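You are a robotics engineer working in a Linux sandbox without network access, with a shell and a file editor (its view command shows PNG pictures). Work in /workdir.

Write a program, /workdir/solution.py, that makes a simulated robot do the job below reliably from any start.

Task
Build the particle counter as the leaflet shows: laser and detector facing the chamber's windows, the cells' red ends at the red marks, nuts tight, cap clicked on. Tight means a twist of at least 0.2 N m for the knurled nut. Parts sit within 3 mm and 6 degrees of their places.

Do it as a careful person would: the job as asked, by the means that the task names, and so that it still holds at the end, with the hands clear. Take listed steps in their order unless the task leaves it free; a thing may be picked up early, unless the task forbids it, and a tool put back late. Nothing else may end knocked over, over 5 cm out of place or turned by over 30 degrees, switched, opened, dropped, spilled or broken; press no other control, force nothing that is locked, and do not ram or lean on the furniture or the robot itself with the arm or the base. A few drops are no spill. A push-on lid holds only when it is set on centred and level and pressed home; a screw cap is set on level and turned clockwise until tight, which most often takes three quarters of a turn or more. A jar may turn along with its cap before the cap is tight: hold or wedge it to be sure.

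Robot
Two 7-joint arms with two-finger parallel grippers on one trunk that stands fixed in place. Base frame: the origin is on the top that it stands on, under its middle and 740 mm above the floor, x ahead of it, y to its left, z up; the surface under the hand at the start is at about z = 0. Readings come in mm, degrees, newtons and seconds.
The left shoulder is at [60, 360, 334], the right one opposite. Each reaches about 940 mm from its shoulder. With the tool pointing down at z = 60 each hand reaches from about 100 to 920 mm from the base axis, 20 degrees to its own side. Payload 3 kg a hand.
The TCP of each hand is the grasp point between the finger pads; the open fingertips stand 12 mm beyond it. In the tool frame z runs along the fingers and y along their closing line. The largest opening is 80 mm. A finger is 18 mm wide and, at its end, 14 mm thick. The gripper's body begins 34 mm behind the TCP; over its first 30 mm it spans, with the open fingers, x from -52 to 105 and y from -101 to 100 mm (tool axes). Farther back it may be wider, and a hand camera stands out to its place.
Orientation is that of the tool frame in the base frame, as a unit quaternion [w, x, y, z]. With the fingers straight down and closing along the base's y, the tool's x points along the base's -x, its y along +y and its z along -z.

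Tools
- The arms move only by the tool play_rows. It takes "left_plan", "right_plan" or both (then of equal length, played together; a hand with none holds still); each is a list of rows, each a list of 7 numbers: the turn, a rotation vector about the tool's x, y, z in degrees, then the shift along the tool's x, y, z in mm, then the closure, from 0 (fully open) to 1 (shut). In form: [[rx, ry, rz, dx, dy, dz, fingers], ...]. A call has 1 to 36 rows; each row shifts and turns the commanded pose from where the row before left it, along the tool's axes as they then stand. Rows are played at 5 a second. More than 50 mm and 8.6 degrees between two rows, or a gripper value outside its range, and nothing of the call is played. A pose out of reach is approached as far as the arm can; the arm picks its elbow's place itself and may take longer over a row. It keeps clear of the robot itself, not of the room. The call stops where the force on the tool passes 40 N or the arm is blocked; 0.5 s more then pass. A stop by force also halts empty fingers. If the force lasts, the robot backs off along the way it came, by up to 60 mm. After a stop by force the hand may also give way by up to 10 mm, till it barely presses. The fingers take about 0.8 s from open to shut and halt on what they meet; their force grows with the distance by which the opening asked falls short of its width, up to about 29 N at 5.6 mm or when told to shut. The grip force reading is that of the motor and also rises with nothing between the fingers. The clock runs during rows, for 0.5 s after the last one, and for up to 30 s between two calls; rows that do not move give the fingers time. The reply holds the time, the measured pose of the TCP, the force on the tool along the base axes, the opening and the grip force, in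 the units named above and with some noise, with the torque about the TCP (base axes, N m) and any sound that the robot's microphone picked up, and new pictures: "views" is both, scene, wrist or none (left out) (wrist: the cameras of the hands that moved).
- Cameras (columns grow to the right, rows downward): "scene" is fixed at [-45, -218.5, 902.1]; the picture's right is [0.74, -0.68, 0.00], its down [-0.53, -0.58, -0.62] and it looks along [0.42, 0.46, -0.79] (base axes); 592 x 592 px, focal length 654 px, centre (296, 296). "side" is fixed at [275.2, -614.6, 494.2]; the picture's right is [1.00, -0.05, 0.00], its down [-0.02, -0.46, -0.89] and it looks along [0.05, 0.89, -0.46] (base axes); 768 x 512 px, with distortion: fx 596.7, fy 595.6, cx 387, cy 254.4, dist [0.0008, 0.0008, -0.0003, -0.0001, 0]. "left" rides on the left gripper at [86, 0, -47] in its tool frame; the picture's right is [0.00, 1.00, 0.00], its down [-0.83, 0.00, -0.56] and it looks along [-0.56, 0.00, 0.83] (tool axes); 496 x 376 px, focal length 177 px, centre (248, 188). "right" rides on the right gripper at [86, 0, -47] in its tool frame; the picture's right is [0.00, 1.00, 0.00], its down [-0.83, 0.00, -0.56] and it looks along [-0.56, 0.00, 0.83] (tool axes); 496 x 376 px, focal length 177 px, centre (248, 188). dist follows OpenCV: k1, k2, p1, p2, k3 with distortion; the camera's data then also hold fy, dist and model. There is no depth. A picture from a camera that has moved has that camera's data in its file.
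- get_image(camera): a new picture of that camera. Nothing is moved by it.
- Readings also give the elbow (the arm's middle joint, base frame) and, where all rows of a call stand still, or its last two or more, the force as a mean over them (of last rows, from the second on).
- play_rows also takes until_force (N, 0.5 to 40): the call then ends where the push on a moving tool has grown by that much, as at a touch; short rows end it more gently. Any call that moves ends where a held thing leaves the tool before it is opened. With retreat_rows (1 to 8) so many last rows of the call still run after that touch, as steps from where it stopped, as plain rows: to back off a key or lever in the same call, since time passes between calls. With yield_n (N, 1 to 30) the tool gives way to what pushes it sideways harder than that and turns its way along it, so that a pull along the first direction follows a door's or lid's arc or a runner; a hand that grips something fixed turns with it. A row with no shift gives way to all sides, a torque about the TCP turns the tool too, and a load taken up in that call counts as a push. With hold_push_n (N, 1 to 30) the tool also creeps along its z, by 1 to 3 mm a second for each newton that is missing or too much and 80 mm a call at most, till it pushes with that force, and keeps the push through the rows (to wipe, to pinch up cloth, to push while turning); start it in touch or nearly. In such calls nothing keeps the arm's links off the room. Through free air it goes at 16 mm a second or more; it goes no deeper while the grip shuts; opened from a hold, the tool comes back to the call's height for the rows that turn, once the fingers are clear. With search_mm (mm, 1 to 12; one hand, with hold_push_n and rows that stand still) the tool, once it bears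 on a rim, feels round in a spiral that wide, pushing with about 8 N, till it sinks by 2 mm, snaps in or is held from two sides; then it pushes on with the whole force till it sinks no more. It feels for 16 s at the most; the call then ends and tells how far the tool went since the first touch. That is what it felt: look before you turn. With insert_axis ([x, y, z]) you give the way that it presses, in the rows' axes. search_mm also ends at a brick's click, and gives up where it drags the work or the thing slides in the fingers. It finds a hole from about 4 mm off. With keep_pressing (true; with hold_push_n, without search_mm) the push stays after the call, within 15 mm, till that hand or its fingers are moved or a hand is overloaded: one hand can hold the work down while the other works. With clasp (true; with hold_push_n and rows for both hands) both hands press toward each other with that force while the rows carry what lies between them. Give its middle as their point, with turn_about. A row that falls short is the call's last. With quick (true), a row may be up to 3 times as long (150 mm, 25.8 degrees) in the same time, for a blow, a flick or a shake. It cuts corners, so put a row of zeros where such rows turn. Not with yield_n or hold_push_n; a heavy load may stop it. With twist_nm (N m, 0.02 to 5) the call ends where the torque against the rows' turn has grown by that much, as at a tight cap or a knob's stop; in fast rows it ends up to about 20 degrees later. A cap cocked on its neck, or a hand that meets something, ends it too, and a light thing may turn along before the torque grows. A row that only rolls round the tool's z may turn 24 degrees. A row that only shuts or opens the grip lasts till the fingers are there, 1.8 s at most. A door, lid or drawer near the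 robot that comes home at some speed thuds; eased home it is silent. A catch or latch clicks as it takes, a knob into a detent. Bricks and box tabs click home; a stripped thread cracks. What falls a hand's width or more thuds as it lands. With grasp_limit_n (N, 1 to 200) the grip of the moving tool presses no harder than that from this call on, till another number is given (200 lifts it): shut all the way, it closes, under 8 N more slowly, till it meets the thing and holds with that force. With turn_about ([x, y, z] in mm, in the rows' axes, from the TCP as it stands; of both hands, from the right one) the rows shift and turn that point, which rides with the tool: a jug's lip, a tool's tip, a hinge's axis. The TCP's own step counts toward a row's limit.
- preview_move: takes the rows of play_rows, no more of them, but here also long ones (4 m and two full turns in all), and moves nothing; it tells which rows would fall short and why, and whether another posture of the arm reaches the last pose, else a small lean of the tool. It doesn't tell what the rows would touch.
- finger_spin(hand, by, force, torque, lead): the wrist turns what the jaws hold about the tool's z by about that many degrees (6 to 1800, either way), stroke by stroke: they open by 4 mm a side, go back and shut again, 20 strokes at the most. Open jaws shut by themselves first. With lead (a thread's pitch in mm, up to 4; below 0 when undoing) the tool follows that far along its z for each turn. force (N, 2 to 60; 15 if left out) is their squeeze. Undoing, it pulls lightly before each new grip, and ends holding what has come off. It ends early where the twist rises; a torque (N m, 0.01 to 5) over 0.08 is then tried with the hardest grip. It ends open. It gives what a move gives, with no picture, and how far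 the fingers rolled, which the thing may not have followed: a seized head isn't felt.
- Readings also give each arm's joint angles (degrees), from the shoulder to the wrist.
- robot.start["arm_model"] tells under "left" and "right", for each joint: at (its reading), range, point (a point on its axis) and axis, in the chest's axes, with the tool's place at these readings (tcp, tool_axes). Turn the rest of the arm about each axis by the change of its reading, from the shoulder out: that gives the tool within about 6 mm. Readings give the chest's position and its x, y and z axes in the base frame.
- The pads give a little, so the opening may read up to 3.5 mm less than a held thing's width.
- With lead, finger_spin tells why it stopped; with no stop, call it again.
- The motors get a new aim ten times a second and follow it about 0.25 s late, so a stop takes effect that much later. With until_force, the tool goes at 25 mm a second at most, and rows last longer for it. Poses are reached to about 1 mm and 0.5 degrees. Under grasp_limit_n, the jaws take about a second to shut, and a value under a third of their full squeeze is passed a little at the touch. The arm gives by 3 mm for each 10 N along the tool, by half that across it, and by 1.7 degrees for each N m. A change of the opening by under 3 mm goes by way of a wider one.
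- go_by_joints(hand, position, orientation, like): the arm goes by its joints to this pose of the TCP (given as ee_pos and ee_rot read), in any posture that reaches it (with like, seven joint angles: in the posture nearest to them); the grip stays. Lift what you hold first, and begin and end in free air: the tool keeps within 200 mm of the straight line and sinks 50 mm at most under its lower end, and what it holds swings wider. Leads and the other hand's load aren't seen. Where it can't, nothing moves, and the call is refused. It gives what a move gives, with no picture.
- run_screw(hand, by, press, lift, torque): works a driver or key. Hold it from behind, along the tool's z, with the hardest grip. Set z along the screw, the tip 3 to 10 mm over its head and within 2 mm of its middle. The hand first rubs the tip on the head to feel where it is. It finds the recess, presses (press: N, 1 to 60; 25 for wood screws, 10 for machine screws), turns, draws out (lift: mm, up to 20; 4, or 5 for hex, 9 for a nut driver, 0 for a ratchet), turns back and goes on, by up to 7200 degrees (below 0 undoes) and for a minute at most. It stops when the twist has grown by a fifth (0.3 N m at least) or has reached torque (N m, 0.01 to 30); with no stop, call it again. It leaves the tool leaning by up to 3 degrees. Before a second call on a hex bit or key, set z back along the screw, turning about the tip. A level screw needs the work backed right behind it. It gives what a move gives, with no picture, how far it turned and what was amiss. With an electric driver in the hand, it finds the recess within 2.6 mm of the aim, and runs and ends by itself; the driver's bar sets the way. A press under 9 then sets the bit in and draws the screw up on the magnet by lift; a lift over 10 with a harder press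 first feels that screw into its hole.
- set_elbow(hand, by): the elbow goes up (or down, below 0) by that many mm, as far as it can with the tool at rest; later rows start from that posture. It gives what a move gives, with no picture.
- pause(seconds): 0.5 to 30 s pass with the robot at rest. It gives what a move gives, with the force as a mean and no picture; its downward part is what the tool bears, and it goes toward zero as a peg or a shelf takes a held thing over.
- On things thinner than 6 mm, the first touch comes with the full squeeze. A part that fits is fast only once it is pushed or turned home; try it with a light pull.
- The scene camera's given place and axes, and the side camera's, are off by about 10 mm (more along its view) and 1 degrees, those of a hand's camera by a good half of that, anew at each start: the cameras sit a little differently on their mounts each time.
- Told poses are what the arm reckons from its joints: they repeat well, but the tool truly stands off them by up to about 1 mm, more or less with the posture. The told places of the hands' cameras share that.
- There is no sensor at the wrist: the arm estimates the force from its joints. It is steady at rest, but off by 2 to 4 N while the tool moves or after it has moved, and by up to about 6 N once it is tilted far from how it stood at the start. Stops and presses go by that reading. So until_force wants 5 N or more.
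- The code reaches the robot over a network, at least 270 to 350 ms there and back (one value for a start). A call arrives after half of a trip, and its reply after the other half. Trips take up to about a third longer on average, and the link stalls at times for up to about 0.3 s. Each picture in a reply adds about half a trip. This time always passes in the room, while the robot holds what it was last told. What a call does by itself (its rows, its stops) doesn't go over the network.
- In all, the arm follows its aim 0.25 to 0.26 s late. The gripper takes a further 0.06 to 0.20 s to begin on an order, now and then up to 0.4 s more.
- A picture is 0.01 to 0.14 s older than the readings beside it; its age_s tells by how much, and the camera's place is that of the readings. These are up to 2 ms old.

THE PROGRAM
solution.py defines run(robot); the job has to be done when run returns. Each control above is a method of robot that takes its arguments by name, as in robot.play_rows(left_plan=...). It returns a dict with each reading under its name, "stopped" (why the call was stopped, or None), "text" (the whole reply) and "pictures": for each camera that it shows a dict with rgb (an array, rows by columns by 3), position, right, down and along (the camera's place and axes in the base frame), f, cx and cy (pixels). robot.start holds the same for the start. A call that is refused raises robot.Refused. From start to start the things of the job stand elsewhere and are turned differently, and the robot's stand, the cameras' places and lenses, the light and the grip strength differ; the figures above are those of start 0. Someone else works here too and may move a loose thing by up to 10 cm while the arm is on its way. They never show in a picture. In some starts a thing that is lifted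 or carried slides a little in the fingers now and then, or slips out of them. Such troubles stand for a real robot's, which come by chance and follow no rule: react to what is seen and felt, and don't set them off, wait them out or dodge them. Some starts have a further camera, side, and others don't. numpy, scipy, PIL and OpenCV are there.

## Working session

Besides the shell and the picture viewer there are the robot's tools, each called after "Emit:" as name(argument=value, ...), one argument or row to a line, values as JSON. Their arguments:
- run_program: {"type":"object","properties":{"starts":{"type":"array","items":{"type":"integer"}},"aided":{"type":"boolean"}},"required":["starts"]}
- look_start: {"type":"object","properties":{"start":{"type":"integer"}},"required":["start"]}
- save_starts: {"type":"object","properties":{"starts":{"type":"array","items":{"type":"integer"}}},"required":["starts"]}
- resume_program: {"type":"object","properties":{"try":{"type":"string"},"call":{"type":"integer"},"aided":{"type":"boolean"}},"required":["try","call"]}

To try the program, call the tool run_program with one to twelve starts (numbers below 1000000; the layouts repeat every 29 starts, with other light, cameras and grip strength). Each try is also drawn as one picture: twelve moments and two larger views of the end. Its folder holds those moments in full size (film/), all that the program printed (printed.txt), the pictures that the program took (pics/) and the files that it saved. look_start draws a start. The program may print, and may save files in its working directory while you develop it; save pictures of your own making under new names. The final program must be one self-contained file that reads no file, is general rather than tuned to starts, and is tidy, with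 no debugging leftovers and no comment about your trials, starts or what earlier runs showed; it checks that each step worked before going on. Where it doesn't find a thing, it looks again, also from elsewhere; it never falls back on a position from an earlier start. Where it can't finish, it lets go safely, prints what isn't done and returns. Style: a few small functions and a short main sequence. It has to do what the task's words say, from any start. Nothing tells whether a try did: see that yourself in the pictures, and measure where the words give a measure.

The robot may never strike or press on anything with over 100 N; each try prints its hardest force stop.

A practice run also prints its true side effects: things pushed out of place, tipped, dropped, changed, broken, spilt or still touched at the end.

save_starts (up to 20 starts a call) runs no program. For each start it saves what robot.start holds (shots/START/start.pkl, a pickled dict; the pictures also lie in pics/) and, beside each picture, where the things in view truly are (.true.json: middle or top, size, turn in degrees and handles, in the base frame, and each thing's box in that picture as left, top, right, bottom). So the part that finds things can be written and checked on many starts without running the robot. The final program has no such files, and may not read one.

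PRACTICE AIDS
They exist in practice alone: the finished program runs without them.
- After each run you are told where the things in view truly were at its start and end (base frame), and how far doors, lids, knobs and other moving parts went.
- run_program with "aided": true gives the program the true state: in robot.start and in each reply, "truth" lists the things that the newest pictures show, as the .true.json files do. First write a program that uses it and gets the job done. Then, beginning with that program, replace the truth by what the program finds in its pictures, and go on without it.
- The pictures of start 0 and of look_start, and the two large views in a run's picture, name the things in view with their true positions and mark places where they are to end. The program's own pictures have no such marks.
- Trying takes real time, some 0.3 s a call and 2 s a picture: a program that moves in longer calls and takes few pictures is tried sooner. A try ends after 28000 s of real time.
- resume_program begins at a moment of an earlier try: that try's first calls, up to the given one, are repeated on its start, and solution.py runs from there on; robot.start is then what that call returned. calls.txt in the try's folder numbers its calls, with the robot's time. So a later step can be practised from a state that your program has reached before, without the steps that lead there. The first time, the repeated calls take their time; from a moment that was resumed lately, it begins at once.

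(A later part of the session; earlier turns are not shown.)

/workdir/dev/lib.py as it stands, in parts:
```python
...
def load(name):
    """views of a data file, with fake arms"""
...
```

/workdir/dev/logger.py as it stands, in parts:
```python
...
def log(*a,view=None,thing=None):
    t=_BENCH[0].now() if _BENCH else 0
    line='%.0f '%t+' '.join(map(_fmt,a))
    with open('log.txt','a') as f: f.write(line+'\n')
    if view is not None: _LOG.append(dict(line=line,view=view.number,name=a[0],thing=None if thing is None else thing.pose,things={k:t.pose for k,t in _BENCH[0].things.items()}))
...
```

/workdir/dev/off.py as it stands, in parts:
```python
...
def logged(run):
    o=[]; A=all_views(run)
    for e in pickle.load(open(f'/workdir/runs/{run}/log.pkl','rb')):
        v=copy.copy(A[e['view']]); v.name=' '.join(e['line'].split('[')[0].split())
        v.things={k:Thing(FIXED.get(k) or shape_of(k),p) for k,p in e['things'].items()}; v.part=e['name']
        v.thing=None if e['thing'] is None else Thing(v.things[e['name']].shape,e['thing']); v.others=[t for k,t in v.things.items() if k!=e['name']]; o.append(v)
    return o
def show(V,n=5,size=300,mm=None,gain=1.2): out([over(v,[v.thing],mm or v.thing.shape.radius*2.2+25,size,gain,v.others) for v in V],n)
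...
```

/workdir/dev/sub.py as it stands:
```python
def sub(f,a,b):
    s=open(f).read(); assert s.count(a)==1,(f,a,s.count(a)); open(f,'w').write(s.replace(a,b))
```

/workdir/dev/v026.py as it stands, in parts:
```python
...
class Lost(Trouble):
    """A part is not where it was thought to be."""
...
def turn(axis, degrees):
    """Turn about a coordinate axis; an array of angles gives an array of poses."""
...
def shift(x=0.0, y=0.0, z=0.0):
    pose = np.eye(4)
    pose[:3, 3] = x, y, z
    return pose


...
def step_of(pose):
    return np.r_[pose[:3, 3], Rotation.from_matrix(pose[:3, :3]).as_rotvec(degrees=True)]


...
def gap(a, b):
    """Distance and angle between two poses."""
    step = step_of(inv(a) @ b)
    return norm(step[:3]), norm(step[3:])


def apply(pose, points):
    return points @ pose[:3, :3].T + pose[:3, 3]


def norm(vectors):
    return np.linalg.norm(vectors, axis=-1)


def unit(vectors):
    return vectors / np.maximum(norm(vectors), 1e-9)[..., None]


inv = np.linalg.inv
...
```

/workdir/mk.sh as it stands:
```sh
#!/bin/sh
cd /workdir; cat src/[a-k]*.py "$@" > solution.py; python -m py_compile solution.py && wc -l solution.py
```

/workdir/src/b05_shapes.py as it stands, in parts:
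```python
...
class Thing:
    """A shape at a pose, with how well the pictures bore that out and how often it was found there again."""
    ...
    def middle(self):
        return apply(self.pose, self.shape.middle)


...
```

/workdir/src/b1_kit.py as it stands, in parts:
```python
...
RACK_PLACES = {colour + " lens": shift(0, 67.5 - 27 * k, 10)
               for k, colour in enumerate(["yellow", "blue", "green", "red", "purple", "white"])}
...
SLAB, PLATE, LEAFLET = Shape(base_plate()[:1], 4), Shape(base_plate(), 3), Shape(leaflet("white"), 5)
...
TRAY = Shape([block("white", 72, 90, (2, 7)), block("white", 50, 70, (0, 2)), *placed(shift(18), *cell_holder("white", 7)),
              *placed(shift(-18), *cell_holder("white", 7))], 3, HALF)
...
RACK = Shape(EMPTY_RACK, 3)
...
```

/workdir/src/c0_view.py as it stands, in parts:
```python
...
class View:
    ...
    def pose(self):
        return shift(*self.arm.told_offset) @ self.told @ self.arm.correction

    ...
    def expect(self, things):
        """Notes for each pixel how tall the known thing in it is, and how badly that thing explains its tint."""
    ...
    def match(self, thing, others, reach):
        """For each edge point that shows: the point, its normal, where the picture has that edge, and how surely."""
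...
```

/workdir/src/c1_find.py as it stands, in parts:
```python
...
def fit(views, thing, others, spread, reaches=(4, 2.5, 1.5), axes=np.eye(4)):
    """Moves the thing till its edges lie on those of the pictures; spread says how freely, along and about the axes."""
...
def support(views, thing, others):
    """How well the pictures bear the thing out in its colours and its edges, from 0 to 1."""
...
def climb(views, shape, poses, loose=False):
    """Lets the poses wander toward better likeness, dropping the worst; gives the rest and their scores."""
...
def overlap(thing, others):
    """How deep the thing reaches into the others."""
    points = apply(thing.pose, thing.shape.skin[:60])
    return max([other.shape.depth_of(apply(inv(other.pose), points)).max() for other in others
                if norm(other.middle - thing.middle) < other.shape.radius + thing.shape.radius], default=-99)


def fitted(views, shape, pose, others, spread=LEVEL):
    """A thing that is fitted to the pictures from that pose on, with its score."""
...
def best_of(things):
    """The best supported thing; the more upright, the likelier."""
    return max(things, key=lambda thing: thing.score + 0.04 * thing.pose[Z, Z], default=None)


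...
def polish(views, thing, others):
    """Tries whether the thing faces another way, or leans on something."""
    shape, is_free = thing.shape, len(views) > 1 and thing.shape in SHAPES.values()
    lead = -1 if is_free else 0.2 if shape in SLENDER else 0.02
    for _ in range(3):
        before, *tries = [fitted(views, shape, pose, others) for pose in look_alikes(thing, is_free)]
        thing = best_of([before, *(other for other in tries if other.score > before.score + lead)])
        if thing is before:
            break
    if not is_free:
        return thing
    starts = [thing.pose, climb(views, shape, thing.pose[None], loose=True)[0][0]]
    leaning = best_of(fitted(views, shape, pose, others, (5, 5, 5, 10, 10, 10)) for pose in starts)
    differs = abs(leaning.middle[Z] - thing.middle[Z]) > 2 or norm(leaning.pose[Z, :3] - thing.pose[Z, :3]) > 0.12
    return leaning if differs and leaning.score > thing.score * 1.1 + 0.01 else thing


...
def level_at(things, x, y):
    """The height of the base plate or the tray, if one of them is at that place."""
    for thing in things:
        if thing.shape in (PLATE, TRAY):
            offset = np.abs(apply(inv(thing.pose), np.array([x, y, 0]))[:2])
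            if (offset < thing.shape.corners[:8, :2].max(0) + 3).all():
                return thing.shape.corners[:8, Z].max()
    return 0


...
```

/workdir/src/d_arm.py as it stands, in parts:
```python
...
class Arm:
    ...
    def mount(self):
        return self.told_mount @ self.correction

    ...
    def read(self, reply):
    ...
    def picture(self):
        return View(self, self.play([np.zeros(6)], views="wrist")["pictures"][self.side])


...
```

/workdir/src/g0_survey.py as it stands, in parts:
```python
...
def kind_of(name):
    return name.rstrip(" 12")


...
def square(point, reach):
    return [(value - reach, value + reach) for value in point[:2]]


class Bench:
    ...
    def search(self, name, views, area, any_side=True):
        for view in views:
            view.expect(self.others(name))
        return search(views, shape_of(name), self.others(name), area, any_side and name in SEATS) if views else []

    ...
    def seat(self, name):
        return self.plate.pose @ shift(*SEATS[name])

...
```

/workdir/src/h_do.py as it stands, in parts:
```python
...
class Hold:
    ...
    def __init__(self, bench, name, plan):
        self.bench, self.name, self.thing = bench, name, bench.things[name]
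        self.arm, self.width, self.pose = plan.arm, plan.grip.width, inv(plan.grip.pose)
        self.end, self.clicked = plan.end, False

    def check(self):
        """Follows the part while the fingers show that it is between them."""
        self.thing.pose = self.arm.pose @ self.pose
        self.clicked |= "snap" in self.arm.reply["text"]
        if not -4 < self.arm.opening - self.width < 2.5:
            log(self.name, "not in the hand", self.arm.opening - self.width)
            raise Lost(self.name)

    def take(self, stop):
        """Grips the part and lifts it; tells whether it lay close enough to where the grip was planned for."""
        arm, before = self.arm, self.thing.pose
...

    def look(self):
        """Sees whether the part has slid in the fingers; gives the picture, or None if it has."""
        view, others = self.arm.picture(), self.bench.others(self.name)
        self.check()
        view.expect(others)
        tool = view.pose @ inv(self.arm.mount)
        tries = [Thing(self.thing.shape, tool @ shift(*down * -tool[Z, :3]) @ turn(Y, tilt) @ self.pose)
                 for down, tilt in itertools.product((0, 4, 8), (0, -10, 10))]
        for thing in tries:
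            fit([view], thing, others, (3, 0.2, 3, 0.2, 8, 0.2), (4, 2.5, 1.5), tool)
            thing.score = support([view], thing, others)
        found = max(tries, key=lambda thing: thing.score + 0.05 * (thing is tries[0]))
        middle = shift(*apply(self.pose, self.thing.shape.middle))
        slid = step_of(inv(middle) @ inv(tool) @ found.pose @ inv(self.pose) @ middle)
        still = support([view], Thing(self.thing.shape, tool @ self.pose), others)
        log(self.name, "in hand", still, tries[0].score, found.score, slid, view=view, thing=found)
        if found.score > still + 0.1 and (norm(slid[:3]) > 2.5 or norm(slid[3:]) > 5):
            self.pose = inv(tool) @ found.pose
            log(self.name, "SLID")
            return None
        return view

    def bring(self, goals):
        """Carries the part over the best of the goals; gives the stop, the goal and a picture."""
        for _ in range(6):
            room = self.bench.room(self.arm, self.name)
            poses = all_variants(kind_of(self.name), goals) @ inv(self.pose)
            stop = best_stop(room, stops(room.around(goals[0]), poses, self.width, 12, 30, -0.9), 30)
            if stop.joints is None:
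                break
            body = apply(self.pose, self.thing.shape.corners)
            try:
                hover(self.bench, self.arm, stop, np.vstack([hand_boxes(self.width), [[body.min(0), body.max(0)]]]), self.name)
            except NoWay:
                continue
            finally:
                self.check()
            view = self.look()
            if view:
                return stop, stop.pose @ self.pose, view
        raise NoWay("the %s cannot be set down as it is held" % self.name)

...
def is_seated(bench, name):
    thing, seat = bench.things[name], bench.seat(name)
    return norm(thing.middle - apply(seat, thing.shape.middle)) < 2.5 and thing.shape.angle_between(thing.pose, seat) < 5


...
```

```bash
cd /workdir && cat > dev/t59.py <<'E'
exec(open('/workdir/dev/off.py').read())
O=pickle.load(open('dev/inhand.pkl','rb'))
def parts(o,P):
    step=step_of(P@inv(o['pose'])); ray=unit(apply(o['pose'],o['mid'])-o['cam'])
    A=np.c_[o['g']*(1,0,1),ray]; d,r=np.linalg.solve(A.T@A+np.diag([.005,.04]),A.T@step[:3]); return d,r,step[4]
D=collections.defaultdict(list)
for o in O:
    s0,P0=max(o['R'][:3],key=lambda r:r[0]+.05*(r is o['R'][0])); s1,P1=max(o['R'][3:],key=lambda r:r[0]+.05*(r is o['R'][3]))
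    a,b=parts(o,P0),parts(o,P1); k=kind_of(o['name']); k='lens' if 'lens' in k else k; D[k].append([a[0],a[1],s1-s0])
    if abs(a[0])>1.8 or abs(b[2])>5: print(o['run'][:3]+o['run'][9:],o['t'],o['name'][:7],'%.2f | %.2f d%.1f r%.1f | %.2f d%.1f r%.1f t%.0f'%(o['still'],s0,*a[:2],s1,*b),'g%.2f'%o['g'][0])
for k,v in D.items(): print(k,len(v),*[np.percentile(np.array(v)[:,j],[5,50,95]).round(2) for j in range(3)])
E
python dev/t59.py
```

```text
034100 612 jet 0.37 | 0.42 d-1.5 r-0.8 | 0.46 d6.8 r1.1 t5 g-0.91
03491 616 cell 1 0.46 | 0.72 d-0.2 r0.7 | 0.60 d0.8 r2.6 t-12 g0.00
03491 619 cell 1 0.70 | 0.75 d-0.0 r-1.9 | 0.74 d0.6 r-2.4 t-8 g-0.08
03491 802 spacer  0.12 | 0.42 d6.4 r1.2 | 0.46 d6.1 r-2.1 t-3 g-0.76
035105 461 green l 0.28 | 0.35 d7.3 r2.1 | 0.36 d7.1 r2.2 t-3 g-0.26
035105 493 purple  0.16 | 0.17 d-0.7 r0.2 | 0.22 d8.2 r-2.2 t-11 g0.00
035107 567 cell 1 0.50 | 0.70 d-0.2 r2.0 | 0.67 d-1.5 r5.6 t16 g-0.05
035107 570 cell 1 0.56 | 0.72 d-0.1 r-3.0 | 0.64 d1.6 r-3.0 t-10 g0.07
035108 701 cell 1 0.30 | 0.40 d-0.3 r-2.2 | 0.52 d2.4 r0.5 t8 g0.42
035108 1364 nut 2 0.40 | 0.48 d-0.5 r-4.3 | 0.49 d-0.0 r-0.6 t7 g0.58
035109 296 laser 0.46 | 0.49 d0.1 r0.4 | 0.57 d2.6 r-3.2 t-10 g-0.00
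035109 299 laser 0.55 | 0.58 d0.2 r-0.9 | 0.70 d-1.6 r3.6 t9 g-0.17
035109 604 cell 1 0.36 | 0.68 d-0.5 r1.3 | 0.68 d0.0 r0.6 t-7 g0.11
035109 607 cell 1 0.64 | 0.71 d-0.2 r-1.7 | 0.62 d1.4 r-1.4 t-13 g0.09
037102 551 cap 0.28 | 0.37 d-0.7 r-0.2 | 0.46 d-1.2 r-0.1 t-9 g-0.82
038102 551 cap 0.35 | 0.43 d-1.0 r-0.4 | 0.49 d-1.4 r-0.0 t-9 g-0.82
038102 630 cap 0.41 | 0.48 d0.9 r-0.1 | 0.53 d1.6 r0.7 t10 g-0.91
039102 551 cap 0.30 | 0.46 d-2.0 r-0.5 | 0.48 d-2.2 r-0.5 t1 g-0.82
039102 738 spacer  0.01 | 0.04 d0.8 r0.4 | 0.15 d2.1 r0.9 t-7 g0.57
039102 746 spacer  0.16 | 0.16 d0.0 r0.1 | 0.31 d-1.4 r0.7 t10 g0.46
039102 913 spacer  0.02 | 0.03 d-1.0 r-0.2 | 0.17 d-0.1 r0.1 t-8 g-0.82
039102 916 spacer  0.28 | 0.35 d1.8 r1.0 | 0.32 d0.2 r-1.4 t3 g-0.89
040114 320 laser 0.36 | 0.46 d8.2 r-0.4 | 0.49 d3.9 r-0.2 t13 g0.26
040114 323 laser 0.29 | 0.28 d0.0 r-0.5 | 0.43 d4.0 r-0.2 t-11 g0.47
040114 539 red len 0.43 | 0.50 d1.8 r1.3 | 0.50 d1.7 r0.9 t0 g-0.90
040114 792 jet 0.42 | 0.43 d-0.2 r0.6 | 0.48 d4.2 r2.0 t5 g-0.91
040114 1093 nut 1 0.41 | 0.43 d0.0 r1.2 | 0.63 d-0.2 r-0.2 t5 g0.42
040133 824 board 0.02 | -0.00 d-1.5 r-1.6 | 0.28 d-0.5 r1.6 t13 g0.26
041121 212 laser 0.03 | 0.05 d1.8 r-1.4 | 0.09 d2.0 r-0.4 t2 g0.42
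041121 245 white l 0.36 | 0.43 d-0.0 r1.2 | 0.52 d-0.4 r2.8 t5 g0.01
04187 1340 nut 2 -0.02 | 0.20 d-2.1 r-2.0 | 0.17 d-2.4 r-1.4 t2 g0.00
04189 574 cap 0.27 | 0.27 d-0.1 r-0.2 | 0.39 d-0.7 r-3.1 t10 g0.25
04190 654 cell 2 0.48 | 0.67 d0.1 r-0.3 | 0.64 d-0.6 r1.8 t8 g0.12
04195 290 red len 0.35 | 0.49 d-0.2 r2.0 | 0.49 d-2.0 r6.9 t9 g0.26
jet 31 [-0.99 -0.49  0.88] [-1.5  -0.58  0.68] [-0.02  0.    0.04]
chamber 21 [-1.04 -0.16  0.44] [-0.31  0.21  1.68] [-0.    0.    0.02]
laser 24 [-0.63 -0.04  1.62] [-0.87  0.39  1.59] [-0.    0.01  0.11]
lens 142 [-0.7  -0.11  0.3 ] [0.04 1.5  2.8 ] [-0.01  0.    0.04]
sleeve 19 [-0.68 -0.23  0.16] [-0.32  0.58  1.63] [0.   0.01 0.03]
cap 30 [-1.24 -0.22  0.43] [-1.64 -0.34  0.45] [-0.    0.    0.08]
cell 47 [-0.93 -0.31  0.18] [-1.85 -0.26  1.07] [-0.06  0.02  0.07]
spacer 56 [-0.66 -0.06  0.93] [-0.15  2.03  2.8 ] [-0.02 -0.    0.05]
capsule 26 [-0.84 -0.01  0.3 ] [0.09 0.87 1.36] [-0.01  0.    0.01]
pump 20 [-0.65 -0.1   0.6 ] [0.54 0.88 1.7 ] [-0.    0.    0.03]
board 19 [-1.25 -0.47 -0.04] [-1.67  0.09  1.34] [-0.01  0.    0.05]
nut 47 [-0.94 -0.47  0.06] [-2.58 -0.98  0.14] [-0.01  0.02  0.09]
```

```bash
cd /workdir && cat > dev/t59.py <<'E'
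exec(open('/workdir/dev/off.py').read())
O=pickle.load(open('dev/inhand.pkl','rb'))
def parts(o,P):
    step=step_of(P@inv(o['pose'])); ray=unit(apply(o['pose'],o['mid'])-o['cam'])
    A=np.c_[o['g']*(1,0,1),ray]; d,r=np.linalg.solve(A.T@A+np.diag([.005,.04]),A.T@step[:3]); return d,step[4],r
for o in O:
    C=[(s,*parts(o,P)) for s,P in o['R']]
    s,d,t,r=max(C,key=lambda c:c[0]-.06*(abs(c[1])>2.5)-.15*(abs(c[2])>4))
    base=max([c[0] for c in C if abs(c[1])<=2.5 and abs(c[2])<=4]+[o['still']])
    if abs(d)>2.5 or abs(t)>4: print(o['run'][:3]+o['run'][9:],o['t'],o['name'][:7],'%.2f %.2f | %.2f d%.1f t%.1f r%.1f'%(o['still'],base,s,d,t,r),'g%.2f'%o['g'][0])
E
python dev/t59.py; dev/L 035_start105 340 520 | grep -v "plan\|down\|shut"
```

```text
03491 802 spacer  0.12 0.12 | 0.46 d6.1 t-2.8 r-2.1 g-0.76
035105 351 red len 0.26 0.36 | 0.42 d8.3 t3.9 r3.9 g0.26
040133 824 board 0.02 0.02 | 0.28 d-0.5 t12.6 r1.6 g0.26
340 red lens seen 0.33 [0.7 -0.2 0 0 0 -2.7]
351 red lens in hand 0.26 0.36 0.42 [0.5 -0.2 10.3 0 3.9 -0.1]
351 red lens SLID
354 red lens in hand 0.42 0.43 0.43 [-0.8 -0.1 0.2 0 -0.7 0]
359 red lens lowered None [-0.3 0.3 -4.8] [-2.3 0.8 -0.9] 
364 red lens seen 0.61 [1.5 -0.2 0 0 0 0.4]
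369 red lens seen 0.46 [-0.2 -0.3 0 0 0 -0.3]
381 red lens in hand 0.31 0.51 0.51 [-2.1 -0.1 1.1 0 0.9 0]
386 red lens lowered F [-0.2 0.3 0] [-2.0 -0.5 0.3] 
390 red lens seen 0.42 [0.3 -0.8 0 0 0 11.2]
390 red lens TROUBLE Lost red lens
405 red lens located [57.8 57.6] [420.9 106.5 29.0] [0 0 1.0]
405 red lens DONE install
415 blue lens seen 0.38 [0.4 0.3 0 0 0 -1.1]
428 blue lens in hand 0.55 0.64 0.64 [-1.6 -0.1 1.3 0 0.8 0]
434 blue lens lowered F [-0.1 0.7 0.4] [-2.2 -0.6 -0.7] 
438 blue lens seen 0.46 [0 0.7 0 0 0 0.4]
438 blue lens DONE install
449 green lens seen 0.25 [-0.2 -0.3 0 0 0 1.2]
461 green lens in hand 0.28 0.29 0.36 [-4.8 -0.4 8.5 -0.1 -2.3 0]
466 green lens lowered F [0 0.3 0.2] [-2.4 1.0 0.9] 
470 green lens seen 0.42 [-0.5 0.2 0 0 0 0.3]
470 green lens DONE install
481 purple lens seen 0.38 [0.2 -0.2 0 0 0 -3.6]
493 purple lens in hand 0.16 0.17 0.22 [-2.6 0 6.6 0 -11.2 0]
499 purple lens lowered F [0 0.2 0.3] [-3.3 -0.4 1.1] 
503 purple lens seen 0.48 [0.5 0.1 0 0 0 0.5]
503 purple lens DONE install
512 yellow lens seen 0.55 [1.6 -0.4 0 0 0 -0.5]
```

```bash
cd /workdir && dev/L 040_start114 305 335 | grep -v plan; dev/L 040_start133 812 840| grep -v plan; dev/L 034_start91 795 812| grep -v plan; cat > dev/t60.py <<'E'
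import glob,re,numpy as np
for f in sorted(glob.glob('runs/03[0-9]_*/log.txt')+glob.glob('runs/04*/log.txt')):
    L=[l.rstrip() for l in open(f) if l[0].isdigit()]
    for i,l in enumerate(L):
        m=re.match(r'(\d+) (.*) lowered (\S+).*?\[(.*?)\]',l)
        if not m or ' seat ' not in L[i-1]: continue
        z=float(m[4].split()[2]); slid=any('SLID' in x for x in L[i-4:i])
        if not slid and (z>1.5 or z<-2):
            h=re.search(r'\[(.*)\]',L[i-2])[1].split()
            print(f[5:8]+f[14:-8],m[1],m[2][:7],m[3][0],z,'x%s z%s t%s'%(h[0],h[2],h[4]),*[re.sub(r'.*?\[(.*?)\].*',r'p[\1]',x) for x in L[i+1:i+2] if 'pressed' in x])
E
python dev/t60.py | grep -v " nut \| cap "
```

```text
309 laser seen 0.60 [-0.5 -0.5 0 0 0 -0.3]
312 laser right down None [-0.4 0.3 -0.6 0.1 -0.1 -0.2] slant -0.97
314 laser shut 0.30 [-0.3 0.4 -0.8 0.1 -0.1 -0.2] [0.1 -0.2 0.8]
320 laser in hand 0.36 0.41 0.50 [3.9 0 4.2 -0.1 12.6 0]
320 laser SLID
323 laser in hand 0.29 0.28 0.43 [-1.2 -0.1 3.2 0 -11.4 0]
323 laser SLID
326 laser in hand 0.45 0.47 0.47 [-0.5 0 0.1 0 1.3 0]
331 laser lowered None [0.1 0.2 -4.3] [-0.4 0 -0.9] 
335 laser seen 0.70 [-0.2 -0.3 0 0 0 0.2]
335 laser DONE install
812 board seen 0.50 [-0.5 -0.7 0 0 0 0]
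816 board left down None [-0.2 0.7 -0.7 0 0.2 -0.1] slant -0.97
817 board shut -0.30 [-0.2 0.8 -0.8 0 0.2 -0.1] [0.6 0.8 1.2]
824 board in hand 0.02 0.01 0.28 [1.7 -0.4 1.0 0.3 12.6 -0.4]
824 board SLID
827 board in hand 0.17 0.21 0.21 [0.6 0.1 -1.0 0.2 -0.4 -0.3]
833 board lowered F [0.2 -1.0 1.0] [2.0 -1.1 1.5] 
837 board seen 0.48 [-0.1 -1.0 0 0 0 -0.6]
802 spacer 2 in hand 0.12 0.33 0.43 [-3.5 0 3.3 0 -2.1 0]
802 spacer 2 SLID
804 spacer 2 in hand 0.37 0.36 0.36 [0.4 0 0 0 1.7 0]
809 spacer 2 lowered None [0.1 0.1 -4.5] [-0.1 1.0 1.8] 
034102 732 pump F 6.0 x-0.7 z0.1 t-0.4 p[-0.1 -0.7 -0.2]
03491 658 cell 1 F 6.1 x1.6 z-0.2 t1.1 p[-0.2 3.0 -1.3]
035107 340 blue le F 9.4 x-1.1 z0.6 t0.3 p[-0.7 -0.2 -0.4]
035108 632 jet F 1.8 x-0.8 z1.8 t2.1
035108 831 spacer  F 12.1 x-1.2 z0.5 t2.2 p[0.8 -0.6 -0.2]
040133 445 purple  F 9.1 x-1.5 z0.8 t0.5 p[-0.4 -0.8 0.0]
041121 217 laser F 2.4 x1.7 z1.5 t2.2 p[1.3 0.2 2.3]
041121 397 yellow  F 9.6 x-1.1 z0.6 t0.8 p[-0.4 -0.4 -0.3]
04187 817 board F 10.2 x-0.9 z-0.2 t-0.4 p[1.3 -0.7 0.2]
04188 436 purple  F 9.2 x-1.9 z1.5 t0.7 p[-0.4 -1.1 0.0]
04188 761 pump F 6.3 x-1.6 z0.6 t-0.9 p[0.2 -0.9 0.3]
04189 480 yellow  F 9.2 x-2.0 z1.7 t1.4 p[0.0 -0.7 0.4]
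```

```bash
cd /workdir && rm -f v/s.png; cat dev/t51.py; python dev/t51.py "041_start121:^212 laser in" "041_start87:^1340 nut 2 in" "040_start133:^82[47] board in" "034_start91:^802 spacer 2 in" "035_start105:^493 purple lens in" "035_start105:^351 red lens in" "040_start114:^320 laser in" >/dev/null
```

```text
exec(open('/workdir/dev/off.py').read())
import re
W=[]
for a in sys.argv[1:]:
    run,pat,*n=a.split(':'); W+=[v for v in logged(run) if re.search(pat,v.name) and v.thing is not None][:int(n[0]) if n else 15]
for v in W: v.expect(v.others); print(v.name,'%.2f'%support([v],v.thing,v.others),np.round(v.thing.support,2),end=' | ')
show(W,5,280)
```

View /workdir/v/s.png

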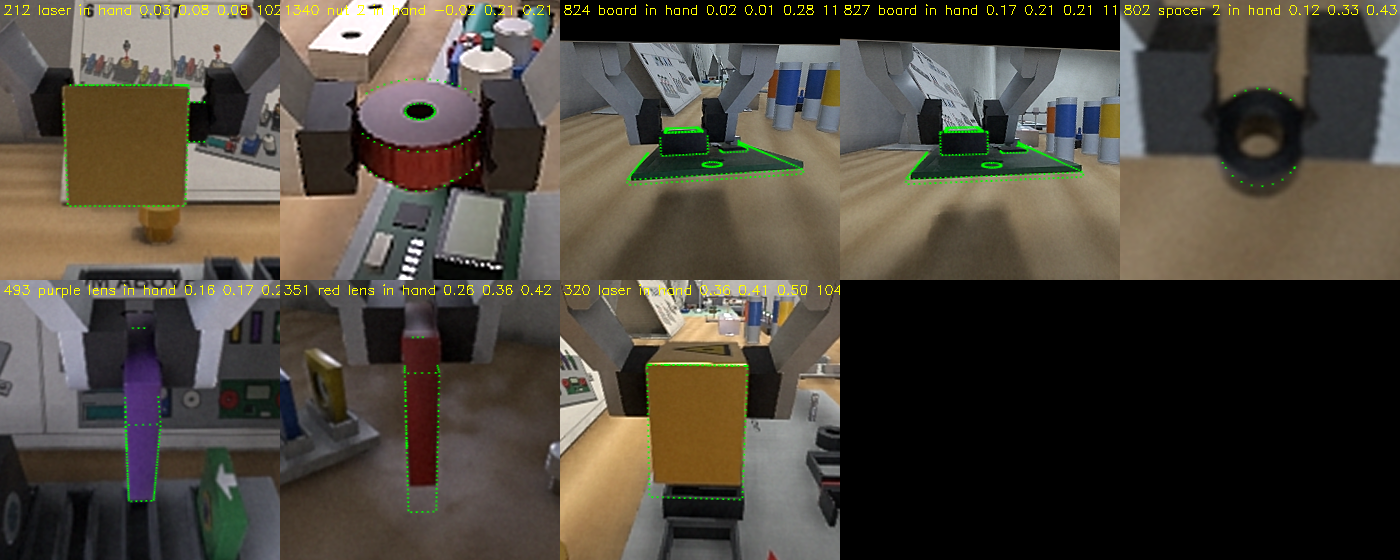

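```bash
cd /workdir && cat > dev/t59.py <<'E'
exec(open('/workdir/dev/off.py').read())
O=pickle.load(open('dev/inhand.pkl','rb'))
def parts(o,P):
    mid=apply(o['pose'],o['mid']); across=unit(np.cross(mid-o['cam'],(0,1,0)))
    return (apply(P,o['mid'])-mid)@across, step_of(P@inv(o['pose']))[4], (apply(P,o['mid'])-mid)@unit(mid-o['cam'])
for pen in (.1,.15):
  print(pen)
  for o in O:
    C=[(s,*parts(o,P)) for s,P in [o['R'][k] for k in (0,1,4,5,7,8)]]+[(o['still'],0,0,0)]
    mv=lambda c: abs(c[1])>2 or abs(c[2])>4
    c=max(C,key=lambda c:c[0]-pen*mv(c)); s,d,t,r=c
    base=max(c[0] for c in C if not mv(c))
    if mv(c): print(o['run'][:3]+o['run'][9:],o['t'],o['name'][:7],'%.2f %.2f | %.2f d%.1f t%.1f r%.1f'%(o['still'],base,s,d,t,r),'g%.2f'%o['g'][0])
E
python dev/t59.py
```

```text
0.1
035108 701 cell 1 0.30 0.40 | 0.52 d-4.3 t8.3 r-0.4 g0.42
035109 299 laser 0.55 0.58 | 0.70 d0.5 t9.0 r1.0 g-0.17
039102 746 spacer  0.16 0.16 | 0.31 d-1.0 t10.4 r-1.1 g0.46
039102 913 spacer  0.02 0.03 | 0.17 d0.9 t-7.8 r1.2 g-0.82
040114 323 laser 0.29 0.29 | 0.43 d-1.8 t-11.4 r2.9 g0.47
040114 1093 nut 1 0.41 0.43 | 0.63 d-0.2 t5.5 r-1.1 g0.42
040133 824 board 0.02 0.02 | 0.28 d-1.8 t12.6 r-0.9 g0.26
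041121 564 cell 2 0.47 0.54 | 0.75 d0.1 t-4.6 r2.6 g-0.57
04189 574 cap 0.27 0.27 | 0.39 d-0.1 t9.6 r-4.8 g0.25
0.15
040114 1093 nut 1 0.41 0.43 | 0.63 d-0.2 t5.5 r-1.1 g0.42
040133 824 board 0.02 0.02 | 0.28 d-1.8 t12.6 r-0.9 g0.26
041121 564 cell 2 0.47 0.54 | 0.75 d0.1 t-4.6 r2.6 g-0.57
```

```bash
cd /workdir && cat > /tmp/e.py <<'E'
exec(open('/workdir/dev/sub.py').read())
f='src/h_do.py'
s=open(f).read()
a=s.index('    def look(self):'); b=s.index('    def bring(self')
s=s[:a]+'''    def differs(self, pose):
        """Whether a pose in the hand is another one than the known one; its depth in the picture is too unsure to count."""
        known, seen = apply(self.pose, self.thing.shape.middle), apply(pose, self.thing.shape.middle)
        return norm(np.cross(seen - known, unit(known - self.arm.mount[:3, 3]))) > 2 or gap(pose, self.pose)[1] > 6

    def look(self):
        """Sees whether the part has slid down or swung between the pads; gives the picture, or None if it plainly has."""
        view, others = self.arm.picture(), self.bench.others(self.name)
        self.check()
        view.expect(others)
        tool, poses = view.pose @ inv(self.arm.mount), [self.pose]
        for down, tilt in itertools.product((0, 4), (0, -10, 10)):
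            thing = Thing(self.thing.shape, tool @ shift(*down * -tool[Z, :3]) @ turn(Y, tilt) @ self.pose)
            fit([view], thing, others, (3, 0.2, 3, 0.2, 8 if tilt else 0, 0.2), axes=tool)
            poses.append(inv(tool) @ thing.pose)
        found = max(poses, key=lambda pose: support([view], Thing(thing.shape, tool @ pose), others) - 0.15 * self.differs(pose))
        log(self.name, "in hand", *[support([view], Thing(thing.shape, tool @ pose), others) for pose in (*poses[:2], found)], step_of(found @ inv(self.pose)), view=view, thing=Thing(thing.shape, tool @ found))
        if not self.differs(found):
            return view
        log(self.name, "SLID")
        self.pose = found
        return None

'''+s[b:]
open(f,'w').write(s)
sub(f,'''        """Follows the part while the fingers show that it is between them."""''','''        """Follows the part while the fingers show that it is between them; if it has left them, it may lie below."""''')
sub(f,'''self.arm.opening - self.width)
            raise Lost(self.name)
''','''self.arm.opening - self.width)
            below = [pose for pose in (self.rest, self.bench.seat(self.name)) if norm((pose - self.thing.pose)[:2, 3]) < 25]
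            self.thing.pose = [*below, self.thing.pose][0]
            raise Lost(self.name)
''')
sub(f,"self.end, self.clicked = plan.end, False","self.rest, self.end, self.clicked = self.thing.pose, plan.end, False")
sub(f,'''    thing, seat = bench.things[name], bench.seat(name)
    return norm(thing.middle - apply(seat, thing.shape.middle)) < 2.5 and''','''    thing, seat, play = bench.things[name], bench.seat(name), 1.6 if name in RACK_PLACES else 2.5
    return norm(thing.middle - apply(seat, thing.shape.middle)) < play and''')
f='src/c1_find.py'
sub(f,"(PLATE, TRAY):","(PLATE, TRAY, RACK):")
sub(f,"The height of the base plate or the tray, if one of them is at that place.","The height of the floor of the base plate, the tray or the rack, if one of them is at that place.")
E
python /tmp/e.py && dev/L 041_start95 350 420 | cut -c1-120 | head -20
cat > dev/t61.py <<'E'
exec(open('/workdir/dev/off.py').read())
V=logged('041_start95'); rest=[v for v in V if 'green lens seen' in v.name][0].thing
W=[v for v in V if v.name.startswith('373 green lens located')]; oth=W[0].others
for v in W: v.expect(oth)
t=polish(W,rest,oth); print(t.score,t.middle,t.pose[Z,:3],rest.middle)
s=search(W,rest.shape,oth,square(rest.middle,45)); print([(round(k.score,2),k.middle.round(),k.pose[Z,:3].round(2)) for k in s[:2]])
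for v in W: v.thing=t
show(W,3,300)
E
rm -f v/s.png; python dev/t61.py
```

```text
350 green lens not in the hand -12.20
350 green lens TROUBLE Lost green lens
373 green lens located [18.0 -13.4] [346.7 407.2 26.6] [0 -0.4 0.9]
412 green lens located [13.9] [348.3 402.9 21.0] [0 0 1.0]
0.2098519410336435 [348.34 403.91  31.05] [-0. -0.  1.] [349.73 401.98  31.05]
[(np.float64(0.21), array([348., 404.,  31.]), array([ 0., -0.,  1.]))]
```

View /workdir/v/s.png

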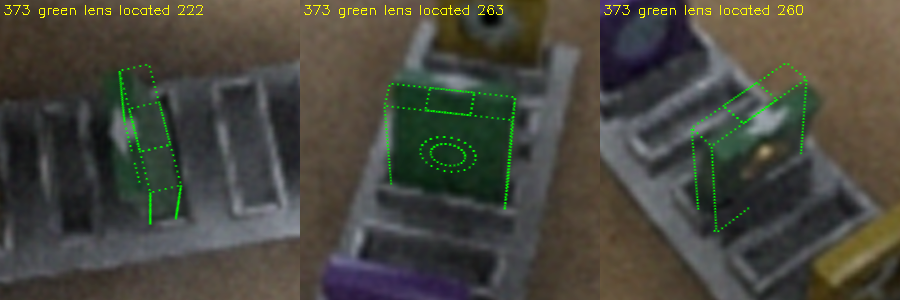

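```bash
cd /workdir && cat > dev/t61.py <<'E'
exec(open('/workdir/dev/off.py').read())
V=logged('041_start95'); rest=[v for v in V if 'green lens seen' in v.name][0].thing
W=[v for v in V if v.name.startswith('373 green lens located')]; oth=W[0].others
for v in W: v.expect(oth)
R=[]
for ax in (X,Y):
  for a in (-30,-20,-10,10,20,30):
    t=fitted(W,rest.shape,rest.pose@turn(ax,a),oth,(5,5,5,10,10,10)); R.append(t); print(ax,a,'%.2f'%t.score,t.middle.round(1),t.pose[Z,:3].round(2),np.round(t.support,2),round(overlap(t,oth),1))
P,S=climb(W,rest.shape,rest.pose[None].repeat(4,0),True)
for p,s in zip(P,S):
    t=fitted(W,rest.shape,p,oth,(5,5,5,10,10,10)); print(round(s,2),p[Z,:3].round(2),'%.2f'%t.score,t.middle.round(1),t.pose[Z,:3].round(2))
t=best_of(R)
for v in W: v.thing=t
show(W,3,300,gain=2)
E
rm -f v/s.png; python dev/t61.py
```

```text
0 -30 0.25 [346.7 407.9  27.5] [-0.01 -0.65  0.76] [0.24 0.25] 0.6
0 -20 0.24 [347.5 406.7  30.4] [-0.   -0.49  0.87] [0.21 0.25] 0.0
0 -10 0.35 [348.2 404.9  31.7] [ 0.   -0.28  0.96] [0.35 0.36] 1.0
0 10 -0.00 [351.1 398.4  26.9] [0.05 0.19 0.98] [-0.21  0.17] 4.0
0 20 -0.09 [352.4 394.8  24.7] [-0.03  0.43  0.9 ] [-0.54  0.18] 3.7
0 30 0.04 [351.6 395.   29.9] [-0.11  0.56  0.82] [-0.38  0.21] 1.0
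1 -30 0.05 [342.4 400.3  30. ] [ 0.54 -0.05  0.84] [-0.08  0.19] 3.9
1 -20 0.07 [344.6 402.5  31.9] [ 0.35 -0.01  0.94] [-0.05  0.2 ] 3.7
1 -10 0.12 [345.9 403.4  32. ] [0.22 0.03 0.97] [-0.02  0.22] 2.1
1 10 0.14 [350.2 403.1  32.7] [-0.14  0.01  0.99] [0.01 0.2 ] 0.9
1 20 0.06 [354.5 404.2  31.6] [-0.47  0.04  0.88] [-0.08  0.19] 3.7
1 30 0.01 [359.8 404.5  29.3] [-0.47  0.    0.88] [-0.16  0.16] 4.0
0.6 [-0.12 -0.28  0.95] 0.25 [348.1 405.5  38.7] [-0.1  -0.23  0.97]
0.59 [-0.05 -0.39  0.92] 0.21 [347.1 406.4  27.2] [-0.02 -0.46  0.89]
0.57 [-0.13 -0.39  0.91] 0.21 [346.8 408.1  30.1] [-0.08 -0.43  0.9 ]
0.57 [-0.06 -0.35  0.93] 0.22 [347.4 406.3  27.5] [ 0.   -0.46  0.89]
```

View /workdir/v/s.png

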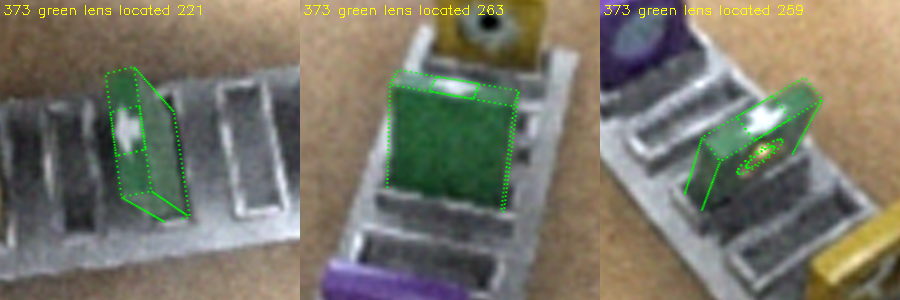

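```bash
cd /workdir && cat > /tmp/e.py <<'E'
exec(open('/workdir/dev/sub.py').read())
f='src/c1_find.py'
sub(f,'''loose=True)[0][0]]
''','''loose=True)[0][0]]
    starts += [thing.pose @ turn(axis, lean) for axis in (X, Y) for lean in (-12, 12) if thing.score < 0.4]
''')
E
python /tmp/e.py; cat > dev/t61.py <<'E'
exec(open('/workdir/dev/off.py').read())
V=logged('041_start95'); rest=[v for v in V if 'green lens seen' in v.name][0].thing
W=[v for v in V if v.name.startswith('373 green lens located')]; oth=W[0].others
for v in W: v.expect(oth)
t=polish(W,rest,oth); print(t.score,t.middle,t.pose[Z,:3],rest.middle)
s=search(W,rest.shape,oth,square(rest.middle,45)); print([(round(k.score,2),k.middle.round(),k.pose[Z,:3].round(2)) for k in s[:2]])
E
python dev/t61.py; ./mk.sh dev/logger.py
```

```text
0.2098519410336435 [348.34 403.91  31.05] [-0. -0.  1.] [349.73 401.98  31.05]
[(np.float64(0.21), array([348., 404.,  31.]), array([ 0., -0.,  1.]))]
1938 solution.py
```

Emit:
run_program(
  starts=[93,124,96,97,98,99],
)

```text
start 93: the program ran to its end; ended at 1669 s after 689 calls; force stops 0; side effects: none; picture: runs/042_start93/film.png
truly, at the start (base frame, mm): focusing lens middle [398.0, 315.0, 31.0], turned -89.0 degrees; aperture plate middle [399.0, 261.0, 31.0], turned -89.0 degrees; shaping lens middle [400.0, 207.0, 31.0], turned -89.0 degrees; beam stop middle [398.0, 342.0, 31.0], turned -89.0 degrees; collecting lens middle [400.0, 234.0, 31.0], turned -89.0 degrees; detector plate middle [399.0, 288.0, 31.0], turned -89.0 degrees; laser module middle [435.0, 147.0, 18.0], turned -172.0 degrees; scattering chamber middle [259.0, 263.0, 23.0], turned -163.0 degrees; sheath sleeve middle [185.0, 279.0, 12.0], turned -123.0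 degrees; sample jet middle [277.0, -222.0, 20.0], turned 143.0 degrees; exhaust capsule middle [376.0, -13.0, 36.0], turned -77.0 degrees; air pump middle [367.0, -424.0, 22.0], turned 116.0 degrees; battery cell middle [188.0, -269.0, 9.0], turned 82.0 degrees; battery cell middle [277.0, -273.0, 9.0], turned -167.0 degrees; spacer sleeve middle [157.0, -117.0, 7.0], turned 14.0 degrees; spacer sleeve middle [459.0, -319.0, 7.0], turned -147.0 degrees
truly, at the end (base frame, mm): focusing lens middle [420.0, 28.0, 29.0], turned -90.0 degrees; aperture plate middle [420.0, 6.0, 29.0], turned -90.0 degrees; shaping lens middle [420.0, -16.0, 29.0], turned -90.0 degrees; beam stop middle [420.0, -106.0, 29.0], turned -90.0 degrees; collecting lens middle [420.0, -132.0, 29.0], turned -89.0 degrees; detector plate middle [420.0, -162.0, 29.0], turned -90.0 degrees; laser module middle [420.0, 64.0, 26.0], turned -90.0 degrees; scattering chamber middle [420.0, -61.0, 31.0], turned 90.0 degrees; sheath sleeve middle [420.0, -62.0, 54.0], turned 146.0 degrees; sample jet middle [421.0, -62.0, 71.0], turned 158.0 degrees; exhaust capsule middle [327.0, -52.0, 36.0], turned -93.0 degrees; air pump middle [327.0, -10.0, 30.0], turned -90.0 degrees; battery cell middle [345.0, 57.0, 17.0], turned -90.0 degrees; battery cell middle [310.0, 58.0, 17.0], turned -90.0 degrees; spacer sleeve middle [327.0, -102.0, 15.0], turned -36.0 degrees; spacer sleeve middle [327.0, -178.0, 15.0], turned -162.0 degrees
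real 1398 s, cpu 214 s

start 124: the program ran to its end; ended at 1616 s after 760 calls; force stops 0; side effects: none; picture: runs/042_start124/film.png
truly, at the start (base frame, mm): focusing lens middle [345.0, 428.0, 31.0], turned -79.0 degrees; aperture plate middle [355.0, 375.0, 31.0], turned -79.0 degrees; shaping lens middle [366.0, 322.0, 31.0], turned -79.0 degrees; beam stop middle [340.0, 454.0, 31.0], turned -79.0 degrees; collecting lens middle [361.0, 348.0, 31.0], turned -79.0 degrees; detector plate middle [350.0, 401.0, 31.0], turned -79.0 degrees; laser module middle [551.0, 289.0, 18.0], turned -16.0 degrees; scattering chamber middle [197.0, 283.0, 23.0], turned 51.0 degrees; sheath sleeve middle [490.0, 244.0, 12.0], turned -54.0 degrees; sample jet middle [431.0, 233.0, 20.0], turned -43.0 degrees; exhaust capsule middle [241.0, 400.0, 12.0], turned 105.0 degrees; air pump middle [65.0, -60.0, 22.0], turned 3.0 degrees; battery cell middle [116.0, -225.0, 9.0], turned -145.0 degrees; battery cell middle [282.0, -317.0, 9.0], turned -136.0 degrees; spacer sleeve middle [127.0, 232.0, 7.0], turned 155.0 degrees; spacer sleeve middle [379.0, 263.0, 7.0], turned -66.0 degrees
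truly, at the end (base frame, mm): focusing lens middle [420.0, 128.0, 29.0], turned -90.0 degrees; aperture plate middle [420.0, 106.0, 29.0], turned -91.0 degrees; shaping lens middle [420.0, 84.0, 29.0], turned -90.0 degrees; beam stop middle [420.0, -6.0, 29.0], turned -89.0 degrees; collecting lens middle [420.0, -32.0, 29.0], turned -90.0 degrees; detector plate middle [420.0, -62.0, 29.0], turned -90.0 degrees; laser module middle [420.0, 164.0, 26.0], turned -91.0 degrees; scattering chamber middle [420.0, 39.0, 31.0], turned -90.0 degrees; sheath sleeve middle [420.0, 40.0, 54.0], turned -84.0 degrees; sample jet middle [420.0, 39.0, 71.0], turned -59.0 degrees; exhaust capsule middle [327.0, 48.0, 36.0], turned -147.0 degrees; air pump middle [327.0, 90.0, 30.0], turned -90.0 degrees; battery cell middle [309.0, 157.0, 17.0], turned -90.0 degrees; battery cell middle [345.0, 157.0, 17.0], turned -90.0 degrees; spacer sleeve middle [327.0, -78.0, 15.0], turned -161.0 degrees; spacer sleeve middle [327.0, -2.0, 15.0], turned -37.0 degrees
real 1336 s, cpu 183 s

start 96: the program ran to its end; ended at 1767 s after 765 calls; force stops 0; side effects: none; picture: runs/042_start96/film.png
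truly, at the start (base frame, mm): focusing lens middle [338.0, 403.0, 31.0], turned -91.0 degrees; aperture plate middle [336.0, 349.0, 31.0], turned -91.0 degrees; shaping lens middle [335.0, 295.0, 31.0], turned -91.0 degrees; beam stop middle [338.0, 430.0, 31.0], turned -91.0 degrees; collecting lens middle [336.0, 322.0, 31.0], turned -91.0 degrees; detector plate middle [337.0, 376.0, 31.0], turned -91.0 degrees; laser module middle [121.0, 163.0, 18.0], turned 77.0 degrees; scattering chamber middle [228.0, 331.0, 23.0], turned -116.0 degrees; sheath sleeve middle [474.0, 95.0, 12.0], turned -27.0 degrees; sample jet middle [255.0, 269.0, 20.0], turned -166.0 degrees; exhaust capsule middle [199.0, -57.0, 28.0], turned -146.0 degrees; air pump middle [551.0, -196.0, 22.0], turned 37.0 degrees; battery cell middle [146.0, -242.0, 9.0], turned 109.0 degrees; battery cell middle [252.0, -129.0, 9.0], turned -131.0 degrees; spacer sleeve middle [150.0, 50.0, 7.0], turned -29.0 degrees; spacer sleeve middle [109.0, 55.0, 7.0], turned -40.0 degrees
truly, at the end (base frame, mm): focusing lens middle [420.0, 128.0, 29.0], turned -90.0 degrees; aperture plate middle [420.0, 106.0, 29.0], turned -90.0 degrees; shaping lens middle [420.0, 84.0, 29.0], turned -90.0 degrees; beam stop middle [420.0, -6.0, 29.0], turned -90.0 degrees; collecting lens middle [420.0, -32.0, 29.0], turned -90.0 degrees; detector plate middle [420.0, -62.0, 29.0], turned -89.0 degrees; laser module middle [420.0, 164.0, 26.0], turned -90.0 degrees; scattering chamber middle [420.0, 39.0, 31.0], turned -90.0 degrees; sheath sleeve middle [420.0, 39.0, 54.0], turned -27.0 degrees; sample jet middle [421.0, 39.0, 71.0], turned 167.0 degrees; exhaust capsule middle [327.0, 48.0, 36.0], turned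 -146.0 degrees; air pump middle [327.0, 90.0, 30.0], turned -90.0 degrees; battery cell middle [345.0, 156.0, 17.0], turned -90.0 degrees; battery cell middle [309.0, 156.0, 17.0], turned -90.0 degrees; spacer sleeve middle [327.0, -2.0, 15.0], turned -70.0 degrees; spacer sleeve middle [327.0, -78.0, 15.0], turned -85.0 degrees
real 1459 s, cpu 206 s

start 97: the simulator could not run this start; take another

start 98: the program ran to its end; ended at 1558 s after 478 calls; force stops 1, the hardest at 40 N; side effects: none; picture: runs/042_start98/film.png
truly, at the start (base frame, mm): focusing lens middle [352.0, 616.0, 31.0], turned -89.0 degrees; aperture plate middle [352.0, 562.0, 31.0], turned -89.0 degrees; shaping lens middle [353.0, 508.0, 31.0], turned -89.0 degrees; beam stop middle [351.0, 643.0, 31.0], turned -89.0 degrees; collecting lens middle [353.0, 535.0, 31.0], turned -89.0 degrees; detector plate middle [352.0, 589.0, 31.0], turned -89.0 degrees; laser module middle [425.0, 464.0, 18.0], turned -166.0 degrees; scattering chamber middle [98.0, 493.0, 23.0], turned -24.0 degrees; sheath sleeve middle [234.0, 590.0, 12.0], turned 174.0 degrees; sample jet middle [224.0, 248.0, 20.0], turned 149.0 degrees; exhaust capsule middle [427.0, 563.0, 28.0], turned 84.0 degrees; air pump middle [545.0, -30.0, 22.0], turned -165.0 degrees; battery cell middle [121.0, 7.0, 9.0], turned -65.0 degrees; battery cell middle [347.0, 19.0, 16.0], turned 115.0 degrees; spacer sleeve middle [474.0, 423.0, 7.0], turned 73.0 degrees; spacer sleeve middle [304.0, 429.0, 7.0], turned -144.0 degrees
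truly, at the end (base frame, mm): focusing lens middle [420.0, 328.0, 29.0], turned -90.0 degrees; aperture plate middle [420.0, 306.0, 29.0], turned -89.0 degrees; shaping lens middle [420.0, 284.0, 29.0], turned 90.0 degrees; beam stop middle [420.0, 194.0, 29.0], turned 91.0 degrees; collecting lens middle [420.0, 168.0, 29.0], turned 91.0 degrees; detector plate middle [420.0, 138.0, 29.0], turned -90.0 degrees; laser module middle [420.0, 364.0, 26.0], turned -90.0 degrees; scattering chamber middle [420.0, 239.0, 31.0], turned 90.0 degrees; sheath sleeve middle [503.0, 283.0, 12.0], turned 111.0 degrees; sample jet middle [224.0, 248.0, 20.0], turned 149.0 degrees; exhaust capsule middle [427.0, 563.0, 28.0], turned 84.0 degrees; air pump middle [545.0, -30.0, 22.0], turned -165.0 degrees; battery cell middle [121.0, 7.0, 9.0], turned -65.0 degrees; battery cell middle [347.0, 19.0, 16.0], turned 115.0 degrees; spacer sleeve middle [430.0, 464.0, 7.0], turned 132.0 degrees; spacer sleeve middle [304.0, 429.0, 7.0], turned -144.0 degrees
Not done: sleeve, jet, cap, cell 1, cell 2, spacer 1, spacer 2, capsule, pump, board, nut 1, nut 2 (the sleeve does not get to its place).
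real 3116 s, cpu 1920 s

start 99: the program ran to its end; ended at 1401 s after 590 calls; force stops 0; side effects: none; picture: runs/042_start99/film.png
truly, at the start (base frame, mm): focusing lens middle [305.0, 331.0, 31.0], turned -90.0 degrees; aperture plate middle [305.0, 277.0, 31.0], turned -90.0 degrees; shaping lens middle [305.0, 223.0, 31.0], turned -90.0 degrees; beam stop middle [305.0, 358.0, 31.0], turned -90.0 degrees; collecting lens middle [305.0, 250.0, 31.0], turned -90.0 degrees; detector plate middle [305.0, 304.0, 31.0], turned -90.0 degrees; laser module middle [429.0, 123.0, 18.0], turned 169.0 degrees; scattering chamber middle [459.0, 298.0, 23.0], turned -93.0 degrees; sheath sleeve middle [402.0, 255.0, 12.0], turned 15.0 degrees; sample jet middle [349.0, 45.0, 29.0], turned -11.0 degrees; exhaust capsule middle [158.0, 203.0, 28.0], turned -91.0 degrees; air pump middle [120.0, -238.0, 22.0], turned -92.0 degrees; battery cell middle [329.0, -278.0, 9.0], turned -146.0 degrees; battery cell middle [310.0, -203.0, 9.0], turned -82.0 degrees; spacer sleeve middle [204.0, -56.0, 7.0], turned 69.0 degrees; spacer sleeve middle [375.0, -211.0, 7.0], turned 117.0 degrees
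truly, at the end (base frame, mm): focusing lens middle [370.0, 78.0, 29.0], turned -89.0 degrees; aperture plate middle [370.0, 56.0, 29.0], turned -90.0 degrees; shaping lens middle [370.0, 34.0, 29.0], turned -89.0 degrees; beam stop middle [370.0, -56.0, 29.0], turned -89.0 degrees; collecting lens middle [370.0, -82.0, 29.0], turned -90.0 degrees; detector plate middle [370.0, -112.0, 29.0], turned -89.0 degrees; laser module middle [370.0, 114.0, 26.0], turned -90.0 degrees; scattering chamber middle [370.0, -11.0, 31.0], turned -90.0 degrees; sheath sleeve middle [370.0, -11.0, 54.0], turned -37.0 degrees; sample jet middle [370.0, -11.0, 71.0], turned -55.0 degrees; exhaust capsule middle [277.0, -2.0, 36.0], turned -62.0 degrees; air pump middle [277.0, 40.0, 30.0], turned -90.0 degrees; battery cell middle [295.0, 106.0, 17.0], turned -90.0 degrees; battery cell middle [259.0, 106.0, 17.0], turned -90.0 degrees; spacer sleeve middle [277.0, -52.0, 15.0], turned 129.0 degrees; spacer sleeve middle [277.0, -128.0, 15.0], turned 131.0 degrees
real 1194 s, cpu 170 s
```

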